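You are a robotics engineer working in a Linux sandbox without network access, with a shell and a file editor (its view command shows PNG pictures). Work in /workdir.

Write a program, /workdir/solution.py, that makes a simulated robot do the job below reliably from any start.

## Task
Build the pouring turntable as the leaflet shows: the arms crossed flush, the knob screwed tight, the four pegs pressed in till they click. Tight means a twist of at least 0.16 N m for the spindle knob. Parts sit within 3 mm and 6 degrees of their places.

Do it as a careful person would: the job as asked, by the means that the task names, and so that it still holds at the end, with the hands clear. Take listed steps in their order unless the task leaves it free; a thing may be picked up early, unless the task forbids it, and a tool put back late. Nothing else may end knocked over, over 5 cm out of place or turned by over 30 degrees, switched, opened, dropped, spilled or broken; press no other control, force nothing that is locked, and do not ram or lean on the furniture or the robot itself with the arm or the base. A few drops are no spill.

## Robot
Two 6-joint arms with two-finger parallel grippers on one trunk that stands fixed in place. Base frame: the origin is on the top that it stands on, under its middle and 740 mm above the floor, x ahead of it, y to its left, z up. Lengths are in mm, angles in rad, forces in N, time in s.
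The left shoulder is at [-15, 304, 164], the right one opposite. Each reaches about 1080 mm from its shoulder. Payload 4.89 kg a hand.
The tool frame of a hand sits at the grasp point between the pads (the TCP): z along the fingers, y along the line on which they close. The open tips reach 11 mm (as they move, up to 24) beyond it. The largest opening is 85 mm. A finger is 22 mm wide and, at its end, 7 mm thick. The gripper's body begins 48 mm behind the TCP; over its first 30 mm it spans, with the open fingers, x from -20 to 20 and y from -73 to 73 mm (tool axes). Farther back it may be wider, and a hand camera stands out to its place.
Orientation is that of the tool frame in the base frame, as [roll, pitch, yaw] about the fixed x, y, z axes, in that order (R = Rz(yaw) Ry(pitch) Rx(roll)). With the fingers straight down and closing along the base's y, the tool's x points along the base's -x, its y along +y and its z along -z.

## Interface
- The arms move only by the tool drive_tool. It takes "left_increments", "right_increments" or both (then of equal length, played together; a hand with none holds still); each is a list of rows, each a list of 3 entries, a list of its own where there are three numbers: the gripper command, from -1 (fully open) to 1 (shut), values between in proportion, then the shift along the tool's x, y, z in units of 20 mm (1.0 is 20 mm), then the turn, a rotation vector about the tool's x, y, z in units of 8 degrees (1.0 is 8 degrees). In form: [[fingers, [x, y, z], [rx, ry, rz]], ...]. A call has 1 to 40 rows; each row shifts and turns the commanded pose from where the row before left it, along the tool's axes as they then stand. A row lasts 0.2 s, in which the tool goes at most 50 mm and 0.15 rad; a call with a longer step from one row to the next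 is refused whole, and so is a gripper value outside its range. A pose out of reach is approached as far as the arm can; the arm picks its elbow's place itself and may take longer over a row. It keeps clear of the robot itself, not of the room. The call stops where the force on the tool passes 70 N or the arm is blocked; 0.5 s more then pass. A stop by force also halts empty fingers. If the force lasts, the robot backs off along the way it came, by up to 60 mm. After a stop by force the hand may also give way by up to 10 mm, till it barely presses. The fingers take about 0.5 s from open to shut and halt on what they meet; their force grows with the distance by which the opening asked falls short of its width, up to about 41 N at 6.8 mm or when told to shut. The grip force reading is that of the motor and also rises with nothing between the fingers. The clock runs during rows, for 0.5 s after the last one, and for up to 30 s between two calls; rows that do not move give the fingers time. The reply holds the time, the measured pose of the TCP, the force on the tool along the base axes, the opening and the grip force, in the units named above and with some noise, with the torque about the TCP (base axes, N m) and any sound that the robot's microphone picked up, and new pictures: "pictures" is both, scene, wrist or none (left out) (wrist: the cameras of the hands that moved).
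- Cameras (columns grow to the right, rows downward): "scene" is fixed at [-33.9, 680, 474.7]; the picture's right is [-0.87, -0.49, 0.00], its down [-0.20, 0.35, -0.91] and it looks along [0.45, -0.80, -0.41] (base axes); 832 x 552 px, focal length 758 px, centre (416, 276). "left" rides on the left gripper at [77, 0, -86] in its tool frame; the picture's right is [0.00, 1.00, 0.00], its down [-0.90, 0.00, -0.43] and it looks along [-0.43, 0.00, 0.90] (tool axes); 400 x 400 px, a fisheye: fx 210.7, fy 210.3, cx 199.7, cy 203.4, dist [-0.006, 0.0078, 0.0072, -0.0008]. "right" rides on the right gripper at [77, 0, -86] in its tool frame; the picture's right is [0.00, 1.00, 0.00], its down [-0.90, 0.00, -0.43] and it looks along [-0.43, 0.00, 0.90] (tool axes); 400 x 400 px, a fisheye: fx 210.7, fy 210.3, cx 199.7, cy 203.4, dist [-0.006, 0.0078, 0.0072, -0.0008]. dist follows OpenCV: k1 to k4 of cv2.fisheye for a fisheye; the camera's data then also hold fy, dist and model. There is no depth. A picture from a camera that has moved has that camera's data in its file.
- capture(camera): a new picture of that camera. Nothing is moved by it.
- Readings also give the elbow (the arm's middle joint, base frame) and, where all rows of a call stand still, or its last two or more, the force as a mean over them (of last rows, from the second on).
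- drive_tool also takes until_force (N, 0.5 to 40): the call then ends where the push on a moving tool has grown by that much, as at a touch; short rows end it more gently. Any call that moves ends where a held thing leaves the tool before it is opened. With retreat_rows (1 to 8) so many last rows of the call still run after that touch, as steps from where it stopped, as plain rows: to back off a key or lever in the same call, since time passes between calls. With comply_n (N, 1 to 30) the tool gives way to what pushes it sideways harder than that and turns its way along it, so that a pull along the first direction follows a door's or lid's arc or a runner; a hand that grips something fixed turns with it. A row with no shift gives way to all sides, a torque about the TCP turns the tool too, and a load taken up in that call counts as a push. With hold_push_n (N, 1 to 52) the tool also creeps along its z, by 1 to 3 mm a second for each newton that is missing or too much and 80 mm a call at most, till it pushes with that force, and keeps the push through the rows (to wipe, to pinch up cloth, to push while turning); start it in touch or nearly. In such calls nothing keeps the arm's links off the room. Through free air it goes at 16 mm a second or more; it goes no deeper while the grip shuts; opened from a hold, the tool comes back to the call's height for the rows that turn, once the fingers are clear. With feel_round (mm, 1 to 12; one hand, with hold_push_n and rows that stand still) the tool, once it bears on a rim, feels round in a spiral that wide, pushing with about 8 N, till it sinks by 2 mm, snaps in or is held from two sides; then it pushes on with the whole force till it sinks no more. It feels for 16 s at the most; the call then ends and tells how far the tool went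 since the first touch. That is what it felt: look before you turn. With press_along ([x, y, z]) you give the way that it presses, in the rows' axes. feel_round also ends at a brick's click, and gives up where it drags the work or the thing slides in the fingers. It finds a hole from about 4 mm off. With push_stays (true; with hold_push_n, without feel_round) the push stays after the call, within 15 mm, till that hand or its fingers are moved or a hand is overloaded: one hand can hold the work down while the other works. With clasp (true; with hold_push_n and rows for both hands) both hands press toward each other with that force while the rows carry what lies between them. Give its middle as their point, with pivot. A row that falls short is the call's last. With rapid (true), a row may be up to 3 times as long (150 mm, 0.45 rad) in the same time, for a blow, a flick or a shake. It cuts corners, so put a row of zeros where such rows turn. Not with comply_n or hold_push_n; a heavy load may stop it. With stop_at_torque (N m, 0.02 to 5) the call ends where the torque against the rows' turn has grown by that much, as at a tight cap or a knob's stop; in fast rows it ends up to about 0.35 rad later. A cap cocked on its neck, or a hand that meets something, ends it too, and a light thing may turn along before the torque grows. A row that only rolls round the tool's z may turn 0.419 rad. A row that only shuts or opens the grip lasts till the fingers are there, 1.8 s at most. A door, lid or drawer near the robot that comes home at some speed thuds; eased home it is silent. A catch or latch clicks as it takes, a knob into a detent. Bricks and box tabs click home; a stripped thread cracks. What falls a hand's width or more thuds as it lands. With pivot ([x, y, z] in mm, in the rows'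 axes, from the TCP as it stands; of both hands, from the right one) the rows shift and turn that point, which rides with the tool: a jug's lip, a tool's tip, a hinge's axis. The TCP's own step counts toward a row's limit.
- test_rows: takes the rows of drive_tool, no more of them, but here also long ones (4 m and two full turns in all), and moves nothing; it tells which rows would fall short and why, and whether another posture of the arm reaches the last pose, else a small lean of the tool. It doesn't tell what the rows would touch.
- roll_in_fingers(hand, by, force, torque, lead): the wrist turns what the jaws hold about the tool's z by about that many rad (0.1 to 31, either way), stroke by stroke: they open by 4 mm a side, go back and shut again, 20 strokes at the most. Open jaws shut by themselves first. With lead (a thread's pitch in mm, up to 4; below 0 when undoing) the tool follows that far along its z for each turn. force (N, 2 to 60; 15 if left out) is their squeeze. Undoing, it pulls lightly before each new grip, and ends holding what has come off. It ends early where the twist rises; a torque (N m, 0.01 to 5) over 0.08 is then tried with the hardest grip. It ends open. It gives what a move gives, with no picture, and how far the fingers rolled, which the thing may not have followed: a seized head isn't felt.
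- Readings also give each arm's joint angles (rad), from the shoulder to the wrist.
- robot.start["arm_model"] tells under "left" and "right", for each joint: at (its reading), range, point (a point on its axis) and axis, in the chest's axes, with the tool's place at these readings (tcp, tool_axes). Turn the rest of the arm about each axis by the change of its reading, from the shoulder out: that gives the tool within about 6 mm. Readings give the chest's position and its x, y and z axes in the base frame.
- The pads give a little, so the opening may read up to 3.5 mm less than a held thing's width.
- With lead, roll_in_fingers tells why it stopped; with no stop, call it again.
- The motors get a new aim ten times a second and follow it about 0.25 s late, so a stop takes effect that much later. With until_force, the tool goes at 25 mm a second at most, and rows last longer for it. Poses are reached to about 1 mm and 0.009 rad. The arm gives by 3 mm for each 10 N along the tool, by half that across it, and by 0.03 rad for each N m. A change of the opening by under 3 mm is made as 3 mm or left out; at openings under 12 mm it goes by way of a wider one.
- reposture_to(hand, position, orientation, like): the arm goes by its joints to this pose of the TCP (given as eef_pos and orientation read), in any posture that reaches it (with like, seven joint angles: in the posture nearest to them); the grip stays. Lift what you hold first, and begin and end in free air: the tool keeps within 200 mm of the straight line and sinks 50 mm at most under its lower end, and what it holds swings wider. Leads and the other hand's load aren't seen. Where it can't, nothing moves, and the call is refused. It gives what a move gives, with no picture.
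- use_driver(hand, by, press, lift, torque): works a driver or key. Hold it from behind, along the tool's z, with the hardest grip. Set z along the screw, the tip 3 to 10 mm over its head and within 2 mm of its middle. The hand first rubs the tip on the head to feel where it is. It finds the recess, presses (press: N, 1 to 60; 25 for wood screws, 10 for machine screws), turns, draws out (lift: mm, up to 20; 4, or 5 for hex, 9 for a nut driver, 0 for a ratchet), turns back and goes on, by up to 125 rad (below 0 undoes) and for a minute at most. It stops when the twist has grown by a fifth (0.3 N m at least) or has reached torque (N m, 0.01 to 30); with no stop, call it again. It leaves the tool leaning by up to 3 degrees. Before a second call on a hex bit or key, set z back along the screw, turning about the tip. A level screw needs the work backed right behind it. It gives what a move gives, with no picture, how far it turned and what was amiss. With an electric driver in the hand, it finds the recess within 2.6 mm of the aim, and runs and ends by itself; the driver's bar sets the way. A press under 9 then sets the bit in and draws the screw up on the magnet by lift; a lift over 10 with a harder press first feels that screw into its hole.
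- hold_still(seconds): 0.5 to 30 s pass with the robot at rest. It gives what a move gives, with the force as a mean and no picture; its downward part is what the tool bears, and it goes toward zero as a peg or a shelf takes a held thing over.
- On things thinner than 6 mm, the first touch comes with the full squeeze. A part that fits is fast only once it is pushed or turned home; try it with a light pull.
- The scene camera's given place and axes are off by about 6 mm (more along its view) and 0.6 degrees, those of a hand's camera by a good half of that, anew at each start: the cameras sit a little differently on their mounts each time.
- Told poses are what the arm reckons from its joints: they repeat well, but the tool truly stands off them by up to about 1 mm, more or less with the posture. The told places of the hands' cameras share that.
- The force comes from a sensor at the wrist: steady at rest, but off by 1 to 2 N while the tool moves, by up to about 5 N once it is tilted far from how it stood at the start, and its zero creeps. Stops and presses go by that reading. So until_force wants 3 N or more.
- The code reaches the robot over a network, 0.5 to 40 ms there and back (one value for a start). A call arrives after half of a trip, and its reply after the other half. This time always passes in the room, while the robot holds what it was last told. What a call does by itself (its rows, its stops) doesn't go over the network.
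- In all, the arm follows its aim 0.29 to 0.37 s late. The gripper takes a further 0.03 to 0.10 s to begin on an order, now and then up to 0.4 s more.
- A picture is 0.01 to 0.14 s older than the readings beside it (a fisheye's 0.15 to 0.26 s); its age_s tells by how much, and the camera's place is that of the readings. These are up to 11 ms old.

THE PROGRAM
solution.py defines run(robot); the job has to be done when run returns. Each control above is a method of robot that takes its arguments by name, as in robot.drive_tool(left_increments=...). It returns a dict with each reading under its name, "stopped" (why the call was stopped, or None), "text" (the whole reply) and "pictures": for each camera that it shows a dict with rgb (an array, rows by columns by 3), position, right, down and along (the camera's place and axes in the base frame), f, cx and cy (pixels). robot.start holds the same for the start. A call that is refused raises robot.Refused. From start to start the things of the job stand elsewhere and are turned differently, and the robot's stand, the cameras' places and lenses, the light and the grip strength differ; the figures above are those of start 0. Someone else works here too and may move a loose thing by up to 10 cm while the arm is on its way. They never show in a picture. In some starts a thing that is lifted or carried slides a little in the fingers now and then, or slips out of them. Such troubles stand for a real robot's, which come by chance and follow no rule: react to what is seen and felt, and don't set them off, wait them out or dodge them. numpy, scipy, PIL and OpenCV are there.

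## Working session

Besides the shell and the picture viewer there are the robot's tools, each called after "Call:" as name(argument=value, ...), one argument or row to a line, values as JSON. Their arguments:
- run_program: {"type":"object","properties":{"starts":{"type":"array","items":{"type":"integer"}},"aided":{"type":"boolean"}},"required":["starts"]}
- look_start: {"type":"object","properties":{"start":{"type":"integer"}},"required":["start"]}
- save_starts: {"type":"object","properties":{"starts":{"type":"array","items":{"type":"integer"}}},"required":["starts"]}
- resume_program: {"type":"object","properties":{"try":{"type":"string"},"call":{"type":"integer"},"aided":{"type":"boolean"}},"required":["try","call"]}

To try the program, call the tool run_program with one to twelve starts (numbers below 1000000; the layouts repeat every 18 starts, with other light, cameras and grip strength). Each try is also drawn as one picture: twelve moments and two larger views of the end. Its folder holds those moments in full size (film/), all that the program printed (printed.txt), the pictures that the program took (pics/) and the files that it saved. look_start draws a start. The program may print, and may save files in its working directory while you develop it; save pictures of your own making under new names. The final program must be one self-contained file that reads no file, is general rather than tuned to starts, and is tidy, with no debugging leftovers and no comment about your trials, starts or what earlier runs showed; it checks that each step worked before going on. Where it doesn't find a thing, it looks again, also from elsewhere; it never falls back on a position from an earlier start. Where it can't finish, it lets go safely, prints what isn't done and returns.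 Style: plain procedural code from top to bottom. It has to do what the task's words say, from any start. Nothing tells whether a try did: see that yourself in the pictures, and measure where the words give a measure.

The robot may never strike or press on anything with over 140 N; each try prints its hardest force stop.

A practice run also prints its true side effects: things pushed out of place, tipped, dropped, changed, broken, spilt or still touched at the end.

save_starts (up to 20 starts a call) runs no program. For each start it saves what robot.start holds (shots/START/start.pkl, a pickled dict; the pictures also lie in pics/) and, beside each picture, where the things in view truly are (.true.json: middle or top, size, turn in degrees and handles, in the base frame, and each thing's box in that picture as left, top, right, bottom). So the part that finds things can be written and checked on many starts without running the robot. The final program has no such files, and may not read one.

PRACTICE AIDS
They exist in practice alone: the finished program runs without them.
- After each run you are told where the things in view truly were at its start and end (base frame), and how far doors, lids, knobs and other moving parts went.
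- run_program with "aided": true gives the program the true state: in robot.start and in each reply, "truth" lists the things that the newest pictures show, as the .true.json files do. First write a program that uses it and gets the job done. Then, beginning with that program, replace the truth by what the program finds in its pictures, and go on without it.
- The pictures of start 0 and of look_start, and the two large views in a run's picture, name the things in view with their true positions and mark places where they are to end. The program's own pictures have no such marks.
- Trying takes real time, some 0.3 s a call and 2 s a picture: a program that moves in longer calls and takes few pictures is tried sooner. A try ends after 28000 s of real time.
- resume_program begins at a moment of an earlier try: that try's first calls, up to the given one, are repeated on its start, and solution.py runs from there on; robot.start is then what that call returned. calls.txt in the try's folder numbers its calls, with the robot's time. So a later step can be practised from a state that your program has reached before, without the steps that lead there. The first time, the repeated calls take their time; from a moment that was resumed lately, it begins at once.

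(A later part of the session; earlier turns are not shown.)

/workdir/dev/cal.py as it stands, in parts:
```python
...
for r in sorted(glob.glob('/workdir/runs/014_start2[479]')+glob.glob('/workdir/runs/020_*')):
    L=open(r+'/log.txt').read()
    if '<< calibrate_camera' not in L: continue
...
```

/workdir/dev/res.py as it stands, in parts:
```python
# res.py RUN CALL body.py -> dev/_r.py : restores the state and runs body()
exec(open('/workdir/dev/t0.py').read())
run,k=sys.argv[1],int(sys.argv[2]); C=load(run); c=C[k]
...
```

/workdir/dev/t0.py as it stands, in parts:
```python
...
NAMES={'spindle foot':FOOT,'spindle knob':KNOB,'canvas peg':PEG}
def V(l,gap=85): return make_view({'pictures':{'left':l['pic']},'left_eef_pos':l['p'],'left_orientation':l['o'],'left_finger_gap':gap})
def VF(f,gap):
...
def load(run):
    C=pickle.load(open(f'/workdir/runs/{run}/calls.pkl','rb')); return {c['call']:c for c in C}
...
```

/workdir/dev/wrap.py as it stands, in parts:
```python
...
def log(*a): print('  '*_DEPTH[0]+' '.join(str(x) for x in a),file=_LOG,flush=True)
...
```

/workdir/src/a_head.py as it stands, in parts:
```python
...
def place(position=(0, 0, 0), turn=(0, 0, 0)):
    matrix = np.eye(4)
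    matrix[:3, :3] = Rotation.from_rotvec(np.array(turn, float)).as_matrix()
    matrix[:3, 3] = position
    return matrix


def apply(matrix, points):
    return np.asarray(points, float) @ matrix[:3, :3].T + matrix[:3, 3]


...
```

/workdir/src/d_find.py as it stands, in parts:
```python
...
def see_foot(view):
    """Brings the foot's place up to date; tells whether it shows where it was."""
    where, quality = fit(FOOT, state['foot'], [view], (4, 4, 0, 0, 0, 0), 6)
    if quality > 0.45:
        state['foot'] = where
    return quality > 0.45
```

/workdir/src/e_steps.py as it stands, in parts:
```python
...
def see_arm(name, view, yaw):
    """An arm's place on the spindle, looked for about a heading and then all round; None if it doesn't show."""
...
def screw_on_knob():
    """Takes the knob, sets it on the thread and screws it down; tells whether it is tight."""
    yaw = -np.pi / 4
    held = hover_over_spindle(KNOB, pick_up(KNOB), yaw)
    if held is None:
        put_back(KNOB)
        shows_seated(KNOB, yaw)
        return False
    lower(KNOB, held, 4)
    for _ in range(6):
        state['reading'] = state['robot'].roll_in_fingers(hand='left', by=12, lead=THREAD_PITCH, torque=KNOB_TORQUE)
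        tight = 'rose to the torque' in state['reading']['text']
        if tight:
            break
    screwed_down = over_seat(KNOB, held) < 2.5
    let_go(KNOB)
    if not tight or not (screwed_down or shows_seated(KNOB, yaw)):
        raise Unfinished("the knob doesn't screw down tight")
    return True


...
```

```bash
cd /workdir && cat > dev/x.py <<'E'
exec(open('/workdir/dev/t0.py').read())
import re
for r in sorted(glob.glob('/workdir/runs/01[45]_*')+glob.glob('/workdir/runs/02[26]_*')):
    C=load(r.split('/')[-1]); R=[k for k,c in C.items() if c['kind']=='roll_in_fingers']
    if not R: continue
    L=open(r+'/log.txt').read(); L=L[:L.index(f'#{R[0]} roll')]
    h=re.findall(r'<< hover_over_spindle  -> <[^,]*,[^,]*,([\d.]+)',L)
    h=float(h[-1]) if h else np.nan
    rolled=[float(re.search(r'fingers rolled: ([-\d.]+)',C[k]['text']).group(1)) for k in R]
    z0=C[R[0]-1]['left_eef_pos'][2]; z=[C[k]['left_eef_pos'][2] for k in R]
    print(r.split('/')[-1],'touch %.1f'%(z0-h-101),'end %.1f'%(z[-1]-h-101),'descent %.1f'%(z0-z[-1]),'rolled %.1f'%sum(rolled),np.array(z)-z0, C[R[-1]]['text'].split('\n')[-1][:70])
E
python3 dev/x.py
```

```text
014_start19 touch nan end nan descent 5.2 rolled 39.3 [-1.4 -3.3 -5.  -5.2] stopped: the twist at the wrist rose to the torque asked for
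014_start21 touch nan end nan descent 6.3 rolled 39.3 [-1.7 -4.2 -6.  -6.3] stopped: the twist at the wrist rose to the torque asked for
014_start23 touch nan end nan descent 5.2 rolled 37.4 [-1.8 -3.7 -5.7 -5.2] stopped: the twist at the wrist rose to the torque asked for
014_start25 touch nan end nan descent 5.8 rolled 37.4 [-2.8 -4.5 -6.2 -5.8] stopped: the twist at the wrist rose to the torque asked for
014_start26 touch nan end nan descent 4.4 rolled 39.5 [-1.7 -2.7 -4.1 -4.4] stopped: the twist at the wrist rose to the torque asked for
014_start27 touch nan end nan descent 3.0 rolled 37.5 [-2.2 -3.  -3.9 -3. ] stopped: the twist at the wrist rose to the torque asked for
014_start29 touch nan end nan descent 6.6 rolled 37.4 [-2.8 -5.2 -7.1 -6.6] stopped: the twist at the wrist rose to the torque asked for
014_start30 touch nan end nan descent 5.7 rolled 37.4 [-2.3 -5.  -6.1 -5.7] stopped: the twist at the wrist rose to the torque asked for
015_start33 touch 7.8 end 3.5 descent 4.3 rolled 37.4 [-2.1 -3.  -4.7 -4.3] stopped: the twist at the wrist rose to the torque asked for
015_start34 touch 8.4 end 3.3 descent 5.1 rolled 37.4 [-2.2 -3.8 -5.5 -5.1] stopped: the twist at the wrist rose to the torque asked for
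015_start35 touch 8.2 end 2.8 descent 5.4 rolled 37.4 [-2.3 -3.6 -5.8 -5.4] stopped: the twist at the wrist rose to the torque asked for
015_start36 touch 9.9 end 6.4 descent 3.5 rolled 39.5 [-0.7 -1.9 -3.3 -3.5] stopped: the twist at the wrist rose to the torque asked for
015_start38 touch 9.3 end 4.5 descent 4.8 rolled 39.3 [-2.3 -3.1 -4.5 -4.8] stopped: the twist at the wrist rose to the torque asked for
015_start39 touch 8.1 end 2.7 descent 5.4 rolled 37.4 [-2.7 -4.  -5.9 -5.4] stopped: the twist at the wrist rose to the torque asked for
015_start41 touch 9.1 end 6.1 descent 3.0 rolled 39.5 [-1.6 -3.3 -3.1 -3. ] stopped: the twist at the wrist rose to the torque asked for
015_start42 touch 8.1 end 3.3 descent 4.8 rolled 37.4 [-2.2 -3.6 -6.  -4.8] stopped: the twist at the wrist rose to the torque asked for
015_start43 touch 7.8 end 1.8 descent 6.0 rolled 37.4 [-2.5 -4.4 -6.3 -6. ] stopped: the twist at the wrist rose to the torque asked for
015_start44 touch 7.5 end 3.4 descent 4.1 rolled 37.4 [-1.9 -3.9 -4.7 -4.1] stopped: the twist at the wrist rose to the torque asked for
022_start46 touch 7.7 end 3.0 descent 4.7 rolled 37.5 [-1.7 -3.9 -5.2 -4.7] stopped: the twist at the wrist rose to the torque asked for
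022_start50 touch 8.3 end 4.1 descent 4.2 rolled 37.5 [-2.9 -3.5 -4.9 -4.2] stopped: the twist at the wrist rose to the torque asked for
026_start56 touch 9.7 end 2.9 descent 6.8 rolled 37.9 [-3.  -5.2 -7.  -6.8] stopped: the twist at the wrist rose to the torque asked for
026_start57 touch 8.0 end 2.5 descent 5.5 rolled 37.4 [-2.6 -4.9 -6.2 -5.5] stopped: the twist at the wrist rose to the torque asked for
026_start58 touch 7.8 end 2.8 descent 5.0 rolled 37.4 [-1.7 -4.1 -5.1 -5. ] stopped: the twist at the wrist rose to the torque asked for
026_start59 touch 8.0 end 3.1 descent 4.9 rolled 37.5 [-1.9 -3.1 -5.  -4.9] stopped: the twist at the wrist rose to the torque asked for
026_start60 touch 9.6 end 4.6 descent 5.0 rolled 39.4 [-1.9 -3.8 -5.5 -5. ] stopped: the twist at the wrist rose to the torque asked for
026_start61 touch 8.2 end 2.4 descent 5.8 rolled 37.4 [-2.4 -4.8 -6.3 -5.8] stopped: the twist at the wrist rose to the torque asked for
026_start62 touch 8.2 end 2.7 descent 5.5 rolled 37.4 [-2.5 -5.  -6.4 -5.5] stopped: the twist at the wrist rose to the torque asked for
026_start63 touch 8.9 end 2.2 descent 6.7 rolled 37.8 [-3.1 -5.3 -6.7 -6.7] stopped: the twist at the wrist rose to the torque asked for
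026_start64 touch 7.9 end 3.2 descent 4.7 rolled 37.5 [-2.4 -4.  -5.4 -4.7] stopped: the twist at the wrist rose to the torque asked for
026_start65 touch 7.9 end 3.6 descent 4.3 rolled 37.5 [-2.2 -4.1 -4.9 -4.3] stopped: the twist at the wrist rose to the torque asked for
026_start66 touch 7.4 end 3.0 descent 4.4 rolled 37.4 [-2.4 -3.5 -4.7 -4.4] stopped: the twist at the wrist rose to the torque asked for
026_start67 touch 7.6 end 2.8 descent 4.8 rolled 37.4 [-2.1 -3.7 -5.2 -4.8] stopped: the twist at the wrist rose to the torque asked for
```

```bash
cd /workdir && python3 - <<'E'
import pickle
C=pickle.load(open('/workdir/runs/026_start57/calls.pkl','rb'))
for c in C:
    if c['kind']=='roll_in_fingers': print({k:v for k,v in c.items() if not k.startswith(('left_','right_','chest','text','truth','mount','white'))})
E
grep -h -o "heard: [a-z ,]*" runs/02[26]*/log.txt | sed 's/ stopped.*//;s/ stops.*//' | sort | uniq -c
cat > dev/q.py <<'E'
import re,sys,glob,collections,numpy as np
D=collections.defaultdict(list)
for f in sorted(sum([glob.glob(f'/workdir/runs/{a}_*/log.txt') for a in sys.argv[1:]],[])):
    L=open(f).read().split('\n'); run=f.split('/')[-2][4:]; n=0; prev=''
    for i,l in enumerate(L):
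        m=re.search(r'#(\d+) ',l)
        if m: n=m.group(1)
        m=re.search(r'fit (see_held|loose|see_arm|shows_seated) ([a-z ]+) \[<.*>, ([\d.]+)\] col ([\d.]+)',l)
        if m and not (m.group(1)=='see_held' and 'fit see_held' in L[i+1]):
            D[m.group(1),m.group(2)].append((float(m.group(3)),float(m.group(4)),f'{run}#{n}'))
for k,v in sorted(D.items()):
    v.sort(); print(k,len(v),'median %.2f'%np.median([x[0] for x in v]),'lowest',[(a,c) for a,b,c in v[:3]],'col',sorted(b for a,b,c in v)[:2])
E
python3 dev/q.py 022 026; for f in runs/026*/log.txt; do echo $f $(grep -c ">> fit_part" $f) picks $(grep -c ">> reach_round" $f) hover $(grep -c ">> hover" $f) enter $(grep -c ">> enter_hole" $f) feel $(grep -c "\[3, 6, 3\]" $f) footmiss $(grep -c "see_foot.*False" $f) armmiss $(grep -c "see_arm.*None" $f); done
```

```text
{'stopped': None, 'clock': 259.6, 'fingers rolled': 12.008, 'strokes': 5, 'call': 106, 'kind': 'roll_in_fingers', 'opts': {'hand': 'left', 'by': 12, 'lead': 1.25, 'torque': 0.22}, 'todo': ['knob', 'peg', 'peg', 'peg', 'peg']}
{'stopped': None, 'clock': 311.9, 'fingers rolled': 12.008, 'strokes': 5, 'call': 107, 'kind': 'roll_in_fingers', 'opts': {'hand': 'left', 'by': 12, 'lead': 1.25, 'torque': 0.22}, 'todo': ['knob', 'peg', 'peg', 'peg', 'peg']}
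{'stopped': None, 'clock': 364.0, 'fingers rolled': 12.008, 'strokes': 5, 'call': 108, 'kind': 'roll_in_fingers', 'opts': {'hand': 'left', 'by': 12, 'lead': 1.25, 'torque': 0.22}, 'todo': ['knob', 'peg', 'peg', 'peg', 'peg']}
{'stopped': 'the twist at the wrist rose to the torque asked for', 'clock': 389.0, 'fingers rolled': 1.361, 'strokes': 3, 'call': 109, 'kind': 'roll_in_fingers', 'opts': {'hand': 'left', 'by': 12, 'lead': 1.25, 'torque': 0.22}, 'todo': ['knob', 'peg', 'peg', 'peg', 'peg']}
     40 heard: snap
     12 heard: snap hardest press of base, trunk or arm so far
('loose', 'ball bearing') 24 median 0.97 lowest [(0.9, 'start56#19'), (0.93, 'start57#16'), (0.93, 'start57#19')] col [1.0, 1.0]
('loose', 'black arm') 24 median 0.90 lowest [(0.8, 'start61#54'), (0.81, 'start57#47'), (0.81, 'start57#50')] col [0.76, 0.77]
('loose', 'hub disc') 24 median 0.97 lowest [(0.94, 'start57#32'), (0.94, 'start58#33'), (0.94, 'start60#32')] col [0.91, 0.98]
('loose', 'knob') 24 median 0.96 lowest [(0.86, 'start61#99'), (0.88, 'start63#92'), (0.89, 'start62#94')] col [0.87, 0.95]
('loose', 'nylon collar') 28 median 0.94 lowest [(0.21, 'start65#88'), (0.22, 'start58#89'), (0.88, 'start57#80')] col [0.19, 0.28]
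('loose', 'peg') 88 median 1.00 lowest [(0.88, 'start63#109'), (0.89, 'start64#197'), (0.91, 'start58#210')] col [1.0, 1.0]
('loose', 'teal arm') 25 median 0.89 lowest [(0.17, 'start61#65'), (0.75, 'start56#77'), (0.75, 'start65#74')] col [0.0, 0.92]
('see_arm', 'black arm') 42 median 0.76 lowest [(0.49, 'start65#77'), (0.59, 'start57#72'), (0.61, 'start66#124')] col [0.59, 0.59]
('see_arm', 'teal arm') 27 median 0.88 lowest [(0.83, 'start64#230'), (0.84, 'start46#217'), (0.85, 'start61#203')] col [0.68, 0.69]
('see_held', 'ball bearing') 56 median 0.88 lowest [(0.52, 'start56#31'), (0.58, 'start56#28'), (0.62, 'start57#28')] col [0.86, 0.87]
('see_held', 'black arm') 58 median 0.81 lowest [(0.21, 'start48#58'), (0.53, 'start57#62'), (0.58, 'start57#59')] col [0.09, 0.66]
('see_held', 'hub disc') 54 median 0.89 lowest [(0.57, 'start66#40'), (0.59, 'start50#40'), (0.61, 'start48#47')] col [0.86, 0.87]
('see_held', 'knob') 28 median 0.76 lowest [(0.62, 'start58#113'), (0.62, 'start60#107'), (0.64, 'start65#117')] col [0.97, 0.98]
('see_held', 'nylon collar') 56 median 0.84 lowest [(0.6, 'start58#103'), (0.62, 'start66#95'), (0.63, 'start66#86')] col [0.13, 0.15]
('see_held', 'peg') 55 median 0.88 lowest [(0.68, 'start61#175'), (0.72, 'start46#161'), (0.72, 'start66#124')] col [1.0, 1.0]
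('see_held', 'teal arm') 55 median 0.88 lowest [(0.74, 'start57#72'), (0.75, 'start57#76'), (0.77, 'start58#82')] col [0.89, 0.89]
('shows_seated', 'black arm') 1 median 0.16 lowest [(0.16, 'start48#61')] col [0.11]
('shows_seated', 'knob') 12 median 0.84 lowest [(0.59, 'start57#112'), (0.77, 'start67#107'), (0.77, 'start50#107')] col [0.96, 0.97]
runs/026_start56/log.txt 10 picks 10 hover 6 enter 4 feel 3 footmiss 0 armmiss 0
runs/026_start57/log.txt 6 picks 6 hover 6 enter 0 feel 1 footmiss 0 armmiss 0
runs/026_start58/log.txt 10 picks 11 hover 6 enter 4 feel 2 footmiss 0 armmiss 0
runs/026_start59/log.txt 10 picks 10 hover 6 enter 4 feel 1 footmiss 0 armmiss 0
runs/026_start60/log.txt 10 picks 10 hover 6 enter 4 feel 2 footmiss 0 armmiss 0
runs/026_start61/log.txt 10 picks 11 hover 6 enter 4 feel 1 footmiss 0 armmiss 0
runs/026_start62/log.txt 10 picks 10 hover 6 enter 4 feel 0 footmiss 0 armmiss 0
runs/026_start63/log.txt 10 picks 10 hover 6 enter 4 feel 0 footmiss 0 armmiss 0
runs/026_start64/log.txt 10 picks 10 hover 6 enter 5 feel 3 footmiss 0 armmiss 0
runs/026_start65/log.txt 10 picks 11 hover 6 enter 4 feel 3 footmiss 0 armmiss 0
runs/026_start66/log.txt 10 picks 10 hover 6 enter 5 feel 2 footmiss 0 armmiss 0
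runs/026_start67/log.txt 10 picks 10 hover 6 enter 4 feel 0 footmiss 0 armmiss 0
```

```bash
cd /workdir && grep -l "hardest press" runs/*/log.txt; python3 - <<'E'
import pickle,glob
for f in sorted(glob.glob('/workdir/runs/0[12]*/calls.pkl')):
    try: C=pickle.load(open(f,'rb'))
    except Exception: continue
    prev=None; prev2=None
    for i,c in enumerate(C):
        if 'text' not in c: continue
        l=[x for x in c['text'].split('\n') if 'hardest' in x]
        if l and l!=prev:
            p=C[i-1]
            print(f.split('/')[-2],c['call'],c['todo'][:1],l,'from',p.get('left_eef_pos'),p.get('right_eef_pos'),'to',c.get('left_eef_pos'),c.get('right_eef_pos'),c['opts']); prev=l
        l=[x for x in c['text'].split('\n') if 'stops so far' in x]
        if l and l!=prev2:
            p=C[i-1]
            print(f.split('/')[-2],c['call'],c['todo'][:1],l,'from',p.get('left_eef_pos'),'to',c.get('left_eef_pos'),c['opts'],c['stopped']); prev2=l
E
```

```text
runs/026_start58/log.txt
runs/026_start61/log.txt
runs/026_start64/log.txt
022_start46 2 ['ball bearing'] ['stops so far: 1'] from [449.9, 60.0, 310.1] to [450.3, 59.9, 310.0] {'right_increments': 9} stopped in row 4 (right hand): the arm was blocked (forearm on something outside); the commanded pose is now the measured one
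023_start49 2 ['ball bearing'] ['stops so far: 1'] from [450.2, 8.6, 310.0] to [450.2, 8.6, 309.9] {'right_increments': 5} stopped in row 3 (right hand): the arm was blocked (forearm on something outside); the commanded pose is now the measured one
024_start49 1 ['black arm'] ['stops so far: 1'] from [358.7, 289.6, 83.1] to [320.0, 270.1, 199.8] {'left_increments': 11, 'pictures': 'wrist'} None
025_start49 1 ['black arm'] ['stops so far: 1'] from [338.8, -36.3, 150.0] to [320.0, 270.1, 199.8] {'left_increments': 11, 'pictures': 'wrist'} None
026_start58 2 ['ball bearing'] ['hardest press of base, trunk or arm so far: 34 N'] from [450.6, 14.9, 309.9] [550.2, -435.8, 274.8] to [450.7, 14.8, 310.0] [549.1, -434.9, 287.6] {'right_increments': 6}
026_start58 2 ['ball bearing'] ['stops so far: 1'] from [450.6, 14.9, 309.9] to [450.7, 14.8, 310.0] {'right_increments': 6} stopped in row 3 (right hand): the arm was blocked (forearm on something outside); the commanded pose is now the measured one
026_start61 2 ['ball bearing'] ['hardest press of base, trunk or arm so far: 64 N'] from [449.6, 17.6, 309.4] [632.8, -490.1, 266.6] to [449.7, 17.5, 309.4] [630.8, -488.7, 277.9] {'right_increments': 9}
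026_start61 2 ['ball bearing'] ['stops so far: 1'] from [449.6, 17.6, 309.4] to [449.7, 17.5, 309.4] {'right_increments': 9} stopped in row 3 (right hand): the arm was blocked (forearm on something outside); the commanded pose is now the measured one
026_start64 2 ['ball bearing'] ['hardest press of base, trunk or arm so far: 32 N'] from [449.7, 9.7, 310.7] [573.5, -556.6, 268.1] to [449.5, 9.7, 309.8] [572.2, -563.7, 280.0] {'right_increments': 7}
026_start64 2 ['ball bearing'] ['stops so far: 1'] from [449.7, 9.7, 310.7] to [449.5, 9.7, 309.8] {'right_increments': 7} stopped in row 3 (right hand): the arm was blocked; the commanded pose is now the measured one
```

```bash
cd /workdir && cat > dev/x.py <<'E'
exec(open('/workdir/dev/t0.py').read())
def chain(start,reading,hand):
    m=start['arm_model'][hand]; q=reading[hand+'_joint angles']
    T=np.eye(4); pts=[]
    J=m['joints'] if 'joints' in m else m
    for j,a in zip(J,q):
        p=np.array(j['point'],float); ax=np.array(j['axis'],float)
        pts.append(apply(T,p)+np.array([0,0,164]))
        T=T@place(p)@place(turn=ax*(a-j['at']))@place(-p)
    return np.array(pts).round(0), (apply(T,m['tcp'])+[0,0,164]).round(0)
st=pickle.load(open('/workdir/shots/50/start.pkl','rb'))
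print(st['arm_model']['right'])
for r in ('022_start46','023_start49','026_start58','026_start61','026_start64'):
    C=load(r); c=C[2]; p,t=chain(st,c,'right'); print(r,c['right_eef_pos'],t,p[3:].tolist())
print()
for r in sorted(glob.glob('/workdir/runs/02[236]_*')):
    C=load(r.split('/')[-1]); c=C[1]
    if 'right_increments' in C[2]['opts'] and C[2]['opts']['right_increments']<15: print(r[-11:],'R',c['right_eef_pos'],'->',C[2]['right_eef_pos'],C[2]['stopped'] is not None)
print()
for s in sorted(map(int,[p.split('/')[-1] for p in glob.glob('/workdir/shots/*')])):
    d=pickle.load(open(f'/workdir/shots/{s}/start.pkl','rb'))
    if d['left_eef_pos'][2]>285: print(s,'L',d['left_eef_pos'],chain(st,d,'left')[0][3:].tolist())
    if d['right_eef_pos'][2]>270: print(s,'R',d['right_eef_pos'],chain(st,d,'right')[0][3:].tolist())
E
python3 dev/x.py
```

```text
{'at': [0.08988, -0.62954, 0.0, 2.03837, 1.40831, 1.57097, 0.08936], 'range': [[-2.96706, 2.96706], [-1.65806, 1.95477], [0.0, 0.0], [0.03491, 2.86234], [-1.15192, 4.76475], [-2.96706, 2.96706], [-3.05433, 3.05433]], 'point': [[60.0, -420.0, 0.0], [47.6, -282.6, 0.0], [47.6, -282.6, 0.0], [-189.9, -435.5, 343.6], [195.4, -400.8, 406.8], [184.0, -274.3, 406.8], [283.6, -265.3, 306.7]], 'axis': [[0.0, 0.0, 1.0], [-0.0898, 0.996, 0.0], [0.0, 0.0, 0.0], [-0.0898, 0.996, 0.0], [0.0898, -0.996, 0.0], [-0.996, -0.0898, 0.0004], [-0.0004, -0.0003, -1.0]], 'slides': [False, False, False, False, False, False, False], 'tcp': [283.5, -265.4, 164.7], 'tool_axes': [[-1.0, -0.0005, 0.0004], [-0.0005, 1.0, -0.0003], [-0.0004, -0.0003, -1.0]]}Traceback (most recent call last):
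  File "/workdir/dev/x.py", line 14, in <module>
    C=load(r); c=C[2]; p,t=chain(st,c,'right'); print(r,c['right_eef_pos'],t,p[3:].tolist())
                           ~~~~~^^^^^^^^^^^^^^
  File "/workdir/dev/x.py", line 7, in chain
    p=np.array(j['point'],float); ax=np.array(j['axis'],float)
               ~^^^^^^^^^
TypeError: string indices must be integers, not 'str'
```

View /workdir/runs/026_start64/film.png

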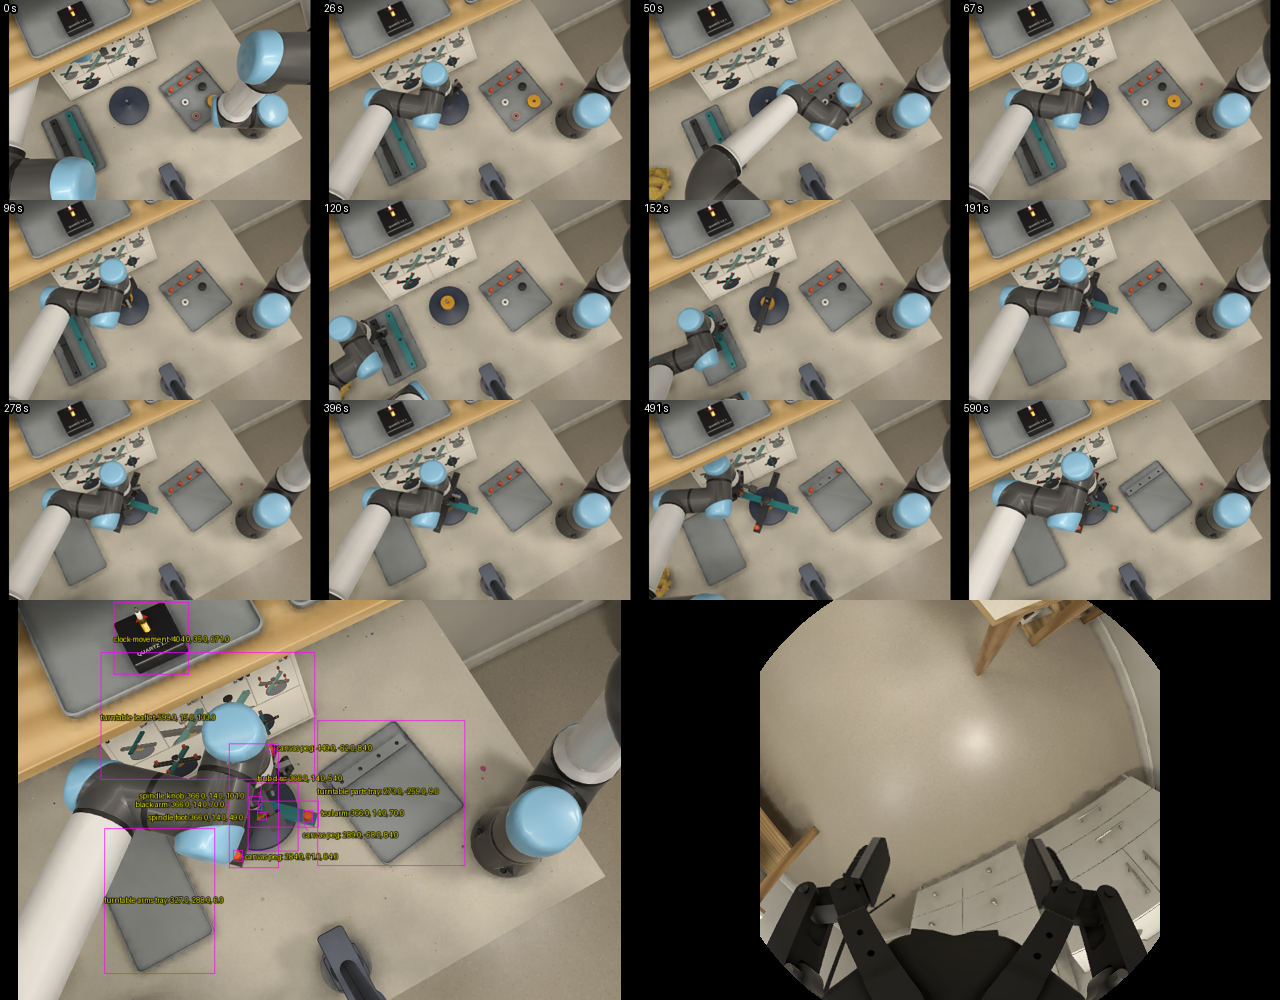

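```bash
cd /workdir && cat mk.sh && wc -l src/* && cat src/a_head.py src/b_vision.py
```

```text
#!/bin/sh
cd /workdir
cat src/a_head.py src/b_vision.py src/c_motion.py src/d_find.py src/e_steps.py > solution.py
[ "$1" = dev ] && cat dev/wrap.py $2 >> solution.py
python3 -m py_compile solution.py && wc -l solution.py
  106 src/a_head.py
  284 src/b_vision.py
  125 src/c_motion.py
  128 src/d_find.py
  379 src/e_steps.py
 1022 total
"""Builds the pouring turntable with the left arm, guided by that hand's camera.

A place is a 4 x 4 matrix in the base frame, in mm. A part's own frame lies at the middle of its
bounding box, with z up as the part sits in the finished turntable and x along an arm.
"""
import itertools

import cv2
import numpy as np
from scipy.optimize import least_squares
from scipy.spatial.transform import Rotation

BEARING, HUB, BLACK, TEAL, COLLAR = 'ball bearing', 'hub disc', 'black arm', 'teal arm', 'nylon collar'
FOOT, KNOB, PEG = 'foot', 'knob', 'peg'
ARMS = (BLACK, TEAL)

# The kit. Sizes are along x, y, z; a seat is the height of a part's middle in the turntable.
SIZE = {FOOT: (170, 170, 98), BEARING: (32, 32, 12), HUB: (56, 56, 16), BLACK: (260, 26, 16),
        TEAL: (260, 26, 16), COLLAR: (28, 28, 10), KNOB: (38, 38, 25), PEG: (18, 18, 34)}
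SEAT = {BEARING: 40, HUB: 54, BLACK: 70, TEAL: 70, COLLAR: 83, KNOB: 101, PEG: 84}
SPINDLE_TOP = 98
ARM_TOP = 78
PEG_CIRCLE = 112
NOTCH = 26.9
TRAY_FLOOR = 4
THREAD_PITCH = 1.25
KNOB_TORQUE = 0.22

# Round bodies as (radius, z) of their rims, and the circles that show on a part as (x, radius, z).
RIMS = {FOOT: [(84.85, -49), (84.85, -37.6), (83.8, -36.6)], BEARING: [(16, -6), (16, 6)],
        HUB: [(28, -8), (28, 8)], COLLAR: [(14, -5), (14, 5)], KNOB: [(18.8, 0), (18.8, 10.5)],
        PEG: [(8.85, -5.8), (8.85, 14), (7.9, 16), (5.7, 17)]}
CIRCLES = {BEARING: [(0, 16, 6), (0, 13.35, 6), (0, 8.95, 6), (0, 6.15, 6)], HUB: [(0, 6.15, 8)],
           COLLAR: [(0, 14, 5), (0, 6.2, 5)],
           BLACK: [(-PEG_CIRCLE, 4.15, 8), (0, 6.15, 0), (PEG_CIRCLE, 4.15, 8)],
           TEAL: [(-PEG_CIRCLE, 4.15, 8), (0, 6.15, 8), (PEG_CIRCLE, 4.15, 8)]}

# Gripping: the TCP's height over a part's middle, and how far from its middle an arm is taken.
GRIP_HEIGHT = {BEARING: 19.5, HUB: 14.5, BLACK: 18, TEAL: 18, COLLAR: 20.5, KNOB: 22.5, PEG: 23}
ARM_GRIP = 32

# The TCP's height for crossing the work and for crossing the leaflet, and an x in front of the leaflet.
TRAVEL = 170
OVER_LEAFLET = 310
BEFORE_LEAFLET = 450

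# How a peg leans outward, in degrees: as it enters its hole, and as it is pressed, since the arm then dips.
PEG_LEAN = -14
PRESS_LEAN = 2.5

# The axes that the robot's arms swing about, and how far their wrists stand out sideways.
SWING_AXIS = {'left': np.array([60, 420]), 'right': np.array([60, -420])}
WRIST_OFFSET = 134

# Places of the hand (x, y, z, yaw) from which its camera covers the table.
LOOKOUTS = [(330, 0, 240, 0), (320, 270, 200, 0), (290, -300, 200, -np.pi / 2), (290, -120, 200, -np.pi / 2),
            (400, -200, 200, -np.pi / 2), (230, 60, 220, -np.pi / 2), (330, 170, 200, -np.pi / 2),
            (330, -420, 200, -np.pi / 2)]

state = {}


class Unfinished(Exception):
    """A step can't be done."""


# ---------------------------------------------------------------- geometry

def place(position=(0, 0, 0), turn=(0, 0, 0)):
    matrix = np.eye(4)
    matrix[:3, :3] = Rotation.from_rotvec(np.array(turn, float)).as_matrix()
    matrix[:3, 3] = position
    return matrix


def apply(matrix, points):
    return np.asarray(points, float) @ matrix[:3, :3].T + matrix[:3, 3]


def inverse(matrix):
    return np.linalg.inv(matrix)


def shifted(matrix, shift):
    return place(shift) @ matrix


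def heading(matrix):
    return np.arctan2(matrix[1, 0], matrix[0, 0])


def tilt(matrix):
    return np.arccos(np.clip(matrix[2, 2], -1, 1))


def circle(x, radius, z, count):
    angle = np.arange(count) * 2 * np.pi / count
    return np.stack([x + radius * np.cos(angle), radius * np.sin(angle), np.full(count, float(z))], 1)


def tool_place(reading, hand='left'):
    matrix = place(reading[hand + '_eef_pos'])
    matrix[:3, :3] = Rotation.from_euler('xyz', reading[hand + '_orientation']).as_matrix()
    return matrix


# ---------------------------------------------------------------- pictures

def told_mount(reading):
    """The hand camera's place in the tool's frame, as the robot tells it."""
    picture = reading['pictures']['left']
    camera = place(picture['position'])
    axes = np.array([picture['right'], picture['down'], picture['along']], float).T
    camera[:3, :3] = Rotation.from_matrix(axes).as_matrix()
    return inverse(tool_place(reading)) @ camera


def make_view(reading):
    """What is needed of a reply's hand picture: its lens, the tool, colours and gradients."""
    picture = reading['pictures']['left']
    rgb = cv2.GaussianBlur(np.asarray(picture['rgb'], np.float32), (0, 0), 0.6)
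    if state['white'] is None:
        pixels = rgb[20:230, 60:340].reshape(-1, 3)
        state['white'] = np.median(pixels[pixels.sum(1) >= np.median(pixels.sum(1))], 0)
    slopes = [cv2.Scharr(rgb, -1, dx, 1 - dx, scale=1 / 32) for dx in (1, 0)]
    return {'lens': picture, 'rgb': rgb, 'slopes': slopes, 'tool': tool_place(reading),
            'gap': reading['left_finger_gap']}


def camera_place(view, mount=None):
    return view['tool'] @ (state['mount'] if mount is None else mount)


def project(view, points, mount=None):
    local = apply(inverse(camera_place(view, mount)), points)
    lens = view['lens']
    off_axis = np.hypot(local[..., 0], local[..., 1]) + 1e-9
    angle = np.arctan2(off_axis, local[..., 2])
    bent = angle * (1 + sum(k * angle ** (2 * i + 2) for i, k in enumerate(lens['dist'])))
    return local[..., :2] * (bent / off_axis)[..., None] * [lens['f'], lens['fy']] + [lens['cx'], lens['cy']]


def in_sight(view, points):
    """Which points lie in the picture and not behind the gripper."""
    pixels = project(view, points)
    inside = (np.abs(pixels - 200).max(-1) < 195) & (np.linalg.norm(pixels - 200, axis=-1) < 212)
    to_tool = inverse(view['tool'])
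    eye, local = apply(to_tool, camera_place(view)[:3, 3]), apply(to_tool, points)
    run = np.maximum(eye[0] - local[..., 0], 1e-6)
    for face in (12, 0, -12):
        share = (eye[0] - face) / run
        y, z = (eye[i] + share * (local[..., i] - eye[i]) for i in (1, 2))
        finger = (np.abs(y) > view['gap'] / 2 - 1.5) & (np.abs(y) < view['gap'] / 2 + 45 - z)
        palm = z < np.where(np.abs(y) > 7, -25, -53)
        inside &= ~((share < 1.02) & (z < finger_reach(view['gap']) + 2) & (finger | palm))
    return inside


def finger_reach(opening):
    """How far the fingertips stand out beyond the TCP."""
    return np.interp(opening, [20, 40, 56, 70, 85], [24, 22.5, 20, 16.5, 11.5])


def sample(image, pixels):
    count = pixels.size // 2
    block = np.resize(pixels.astype(np.float32), (count // 256 + 1, 256, 2))
    return cv2.remap(image, block, None, cv2.INTER_CUBIC).reshape(-1, 3)[:count].reshape(*pixels.shape[:-1], 3)


def likeness(name, rgb):
    """How much a colour, taken against the table's, is that of the part: 0 to 1."""
    logs = np.log(np.maximum(rgb, 4) / state['white'])
    red, blue, light = logs[..., 0] - logs[..., 1], logs[..., 2] - logs[..., 1], logs.mean(-1)

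    def ramp(value, none, full):
        return np.clip((value - none) / (full - none), 0, 1)

    grey = ramp(np.hypot(red + 0.03, blue - 0.05), 0.3, 0.18)
    if name == FOOT:
        return ramp(blue, 0.12, 0.2) * ramp(light, -0.25, -0.5) * ramp(red, -0.5, -0.3)
    if name == TEAL:
        return ramp(red, -0.25, -0.45) * ramp(blue, 0.35, 0.22)
    if name == HUB:
        return ramp(blue, -0.25, -0.45) * ramp(red, 0.6, 0.45) * ramp(red, 0, 0.1)
    if name == PEG:
        return ramp(red, 0.35, 0.55) * ramp(blue, -0.1, -0.25)
    if name == BEARING:
        return ramp(red, 0.08, 0.3) * ramp(blue + 0.3 * red, -0.15, -0.02)
    if name == COLLAR:
        return grey * ramp(light, -1.0, 0.2)
    return grey * ramp(light, -0.4, -1.2)


def top_view(view, name, middle, half, step):
    """The part's likeness over a level square about middle, and that square's points."""
    ticks = np.arange(-half, half + step / 2, step)
    points = np.stack(np.broadcast_arrays(ticks[None, :], ticks[:, None], 0.0), -1) + middle
    seen = in_sight(view, points)
    return likeness(name, sample(view['rgb'], project(view, points))) * seen, seen, points


def candidates(view, name, middle, half):
    """The likeliest places of an upright part at middle's height, within half of middle."""
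    length, width, _ = SIZE[name]
    step = 3 if width > 60 or name in ARMS else 1.5
    border = int((length / 2 + 12) / step)
    image, seen, points = top_view(view, name, middle, half + border * step, step)
    image, seen = image.astype(np.float32), seen.astype(np.float32)
    y, x = np.mgrid[-border:border + 1, -border:border + 1] * step
    yaws = np.radians(np.arange(-90, 90, 3)) if name in ARMS else [0.0]
    scores = []
    for yaw in yaws:
        along, across = x * np.cos(yaw) + y * np.sin(yaw), y * np.cos(yaw) - x * np.sin(yaw)
        if name in ARMS:
            outside = np.maximum(np.abs(along) - length / 2, np.abs(across) - width / 2)
        else:
            outside = np.hypot(x, y) - width / 2
        body = (outside < -1) & ((np.hypot(x, y) > 7) | (name not in (BEARING, COLLAR)))
        zones = [body, (outside > 3) & (outside < 11)]
        if name == COLLAR:
            zones[1] = zones[1] + 12.0 * (np.hypot(x, y) < 4.5)
        means = []
        for zone in zones:
            kernel = (zone / zone.sum()).astype(np.float32)
            means.append(cv2.filter2D(image, -1, kernel) / np.maximum(cv2.filter2D(seen, -1, kernel), 0.6))
        scores.append((means[0] - means[1])[border:-border, border:-border])
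    best, which = np.max(scores, 0), np.argmax(scores, 0)
    peaks = np.argwhere((best >= cv2.dilate(best, np.ones((9, 9)))) & (best > 0.08))
    peaks = sorted(map(tuple, peaks), key=lambda peak: -best[peak])[:6]
    return [place(points[border:, border:][peak], (0, 0, yaws[which[peak]])) for peak in peaks]


# ---------------------------------------------------------------- fitting a part's edges

def edge_points(name, eye):
    """Points on the edges that show from eye, and the edges' directions, in the part's frame."""
    half = np.array(SIZE[name]) / 2
    if name in ARMS:
        corners = np.array([(x, y, z) for x in (-1, 1) for y in (-1, 1) for z in (-1, 1)]) * half
    else:
        corners = np.vstack([circle(0, radius, z, 8 if name == KNOB else 72) for radius, z in RIMS[name]])
    look = corners.mean(0) - eye
    side = np.linalg.svd(look[None])[2][1:]
    flat = (corners - eye) @ side.T / ((corners - eye) @ look)[:, None]
    loop = corners[cv2.convexHull((flat * 1e5).astype(np.float32), returnPoints=False).ravel()]
    steps = np.roll(loop, -1, 0) - loop
    ends = np.cumsum(np.linalg.norm(steps, axis=1))
    count = 120 if half[0] > 60 else 56
    stations = (np.arange(count) + 0.5) * ends[-1] / count
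    index = np.searchsorted(ends, stations)
    directions = [steps[index] / np.linalg.norm(steps[index], axis=1)[:, None]]
    points = [loop[index] + steps[index] - directions[0] * (ends[index] - stations)[:, None]]
    if name in (BEARING, COLLAR):
        points, directions = [points[0][::3]], [directions[0][::3]]
    for x, radius, z in CIRCLES.get(name, []) if abs(eye[2]) > half[2] + 0.2 * np.hypot(*eye[:2]) else []:
        points.append(circle(x, radius, np.sign(eye[2]) * z, 24))
        directions.append(np.cross([0, 0, 1], circle(0, 1, 0, 24)))
    if name == BLACK:
        notched = np.abs(points[0][:, 0]) < NOTCH / 2
        points[0][notched, 2] = np.minimum(points[0][notched, 2], 0)
        points.append(np.array([(x, y, half[2]) for x in (-NOTCH / 2, NOTCH / 2) for y in np.linspace(-10, 10, 8)]))
        directions.append(np.tile([0, 1, 0], (16, 1)))
    return np.vstack(points), np.vstack(directions)


def edge_normals(view, points, directions):
    """The pixels of points on edges, and the edges' normals in the picture."""
    pixels = project(view, points)
    along = project(view, points + 0.1 * directions) - pixels
    return pixels, along[:, ::-1] * [1, -1] / (np.linalg.norm(along, axis=1)[:, None] + 1e-9)


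def edge_strength(view, pixels, normals):
    """The colour's slope across the edges, less that along them, at rows of pixels for each."""
    right, down = (sample(slope, pixels) for slope in view['slopes'])
    x, y = normals[:, None, :1], normals[:, None, 1:]
    return np.linalg.norm(right * x + down * y, axis=-1), np.linalg.norm(right * y - down * x, axis=-1)


def match_edges(view, name, where, reach, search=0):
    """Pairs the edge points with the picture's edges within reach, after the best common shift."""
    points, directions = edge_points(name, apply(inverse(where), camera_place(view)[:3, 3]))
    keep = in_sight(view, apply(where, points))
    if name in ARMS and KNOB not in state['to do']:
        keep &= np.abs(points[:, 0]) > 30
    points = points[keep]
    pixels, normals = edge_normals(view, apply(where, points), directions[keep] @ where[:3, :3].T)
    if len(points) < 12:
        return points[:0], pixels[:0], normals[:0], np.zeros(0, bool)
    if search:
        shifts = np.mgrid[-search:search + 1, -search:search + 1].reshape(2, -1).T
        across, along = edge_strength(view, pixels[:, None] + shifts, normals)
        score = (np.maximum(across - along, 0) / (across + 8)).mean(0)
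        pixels = pixels + shifts[np.argmax(score - 0.002 * np.linalg.norm(shifts, axis=1))]
    offsets = np.arange(-reach - 0.25, reach + 0.3, 0.25)
    across, along = edge_strength(view, pixels[:, None] + offsets[:, None] * normals[:, None], normals)
    peak = (across[:, 1:-1] >= across[:, :-2]) & (across[:, 1:-1] > across[:, 2:])
    merit = peak * across[:, 1:-1] / (across[:, 1:-1] + 8) * np.exp(-0.3 * (offsets[1:-1] / reach) ** 2)
    rows, best = np.arange(len(points)), merit.argmax(1) + 1
    before, top, after = (across[rows, best + i] for i in (-1, 0, 1))
    offset = offsets[best] + 0.125 * np.clip((before - after) / (before - 2 * top + after - 1e-9), -1, 1)
    clear = peak[rows, best - 1] & (top > 3) & (top > 1.3 * along[rows, best])
    return points, pixels + offset[:, None] * normals, normals, clear


def edge_errors(view, where, match, mount=None):
    points, pixels, normals, _ = match
    return ((project(view, apply(where, points), mount) - pixels) * normals).sum(1)


def fit(name, guess, views, slack, search=5):
    """The place near guess that best explains the edges, and the share of them that it explains.

    slack tells how far the place may shift along and turn about its own axes.
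    """
    slack, change, where = np.array(slack, float), np.zeros(6), guess
    free = slack > 0

    def moved(values):
        change[free] = values * slack[free]
        return guess @ place(change[:3], change[3:])

    def errors(values):
        found = np.concatenate([edge_errors(view, moved(values), match)[match[3]]
                                for view, match in zip(views, matches)])
        softened = np.sign(found) * scale * np.sqrt(np.log1p((found / scale) ** 2))
        return np.concatenate([softened / (0.08 * np.sqrt(len(found))), values])

    values = np.zeros(free.sum())
    for reach, scale, shift in ((2.5, 1.5, search), (2.0, 0.6, 0), (1.25, 0.35, 0)):
        matches = [match_edges(view, name, where, reach, shift) for view in views]
        if sum(match[3].sum() for match in matches) < 12:
            return guess, 0.0
        values = least_squares(errors, values, diff_step=None, max_nfev=25, xtol=1e-4, ftol=1e-4).x
        where = moved(values)
    good = [match[3] & (np.abs(edge_errors(view, where, match)) < 0.8) for view, match in zip(views, matches)]
    return where, float(np.concatenate(good).mean())


def slid_along(view, name, where, reach):
    """An arm's place shifted along it to where its holes and ends show best."""
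    points, directions = edge_points(name, apply(inverse(where), camera_place(view)[:3, 3]))
    crosswise = np.abs(directions[:, 0]) < 0.98
    shifts = np.arange(-reach, reach + 0.1, 0.5)[:, None] * [1, 0, 0]
    tried = apply(where, points[crosswise] + shifts[:, None]).reshape(-1, 3)
    pixels, normals = edge_normals(view, tried, np.tile(directions[crosswise] @ where[:3, :3].T, (len(shifts), 1)))
    across, along = edge_strength(view, pixels[:, None], normals)
    scores = (np.maximum(across - along, 0) / (across + 5))[:, 0] * in_sight(view, tried)
    return where @ place(shifts[scores.reshape(len(shifts), -1).mean(1).argmax()])


def coloured(view, name, where):
    """The mean likeness over the part's upper face."""
    length, width, height = SIZE[name]
    if name in ARMS:
        points = np.linspace([-100, 0, height / 2], [100, 0, height / 2], 20)
    else:
        radius, z = RIMS[name][-1]
        points = circle(0, 0.7 * radius, z, 20)
    points = apply(where, points)
    points = points[in_sight(view, points)]
    return float(likeness(name, sample(view['rgb'], project(view, points))).mean()) if len(points) > 3 else 0.0


def fit_mount(views, foot, depth):
    """How the hand camera sits on the tool, from views of the foot's rim and a guess of depth.

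    Gives the edges' mean error in pixels (1 at most), the camera's place in the tool's frame and the foot's place.
    """
    scale = np.array([3, 3, 5, 0.01, 0.01, 0.01, 10, 10])
    told = told_mount(state['robot'].start)

    def places(values):
        values = values * scale
        return told @ place(values[:3], values[3:6]), shifted(foot, [*values[6:], 0])

    def errors(values):
        mount, where = places(values)
        found = [edge_errors(view, where, match, mount)[match[3]] for view, match in zip(views, matches)]
        return np.concatenate(found + [0.3 * values])

    values = np.array([0, 0, depth, 0, 0, 0, 0, 0]) / scale
    for reach, search in ((3, 10), (2.5, 0), (1.5, 0)):
        state['mount'], where = places(values)
        matches = [match_edges(view, FOOT, where, reach, search) for view in views]
        values = least_squares(errors, values, loss='soft_l1', f_scale=0.3).x
    mount, where = places(values)
    misses = [np.where(match[3], edge_errors(view, where, match, mount), 1) for view, match in zip(views, matches)]
    return float(np.minimum(np.abs(np.concatenate(misses)), 1).mean()), mount, where
```

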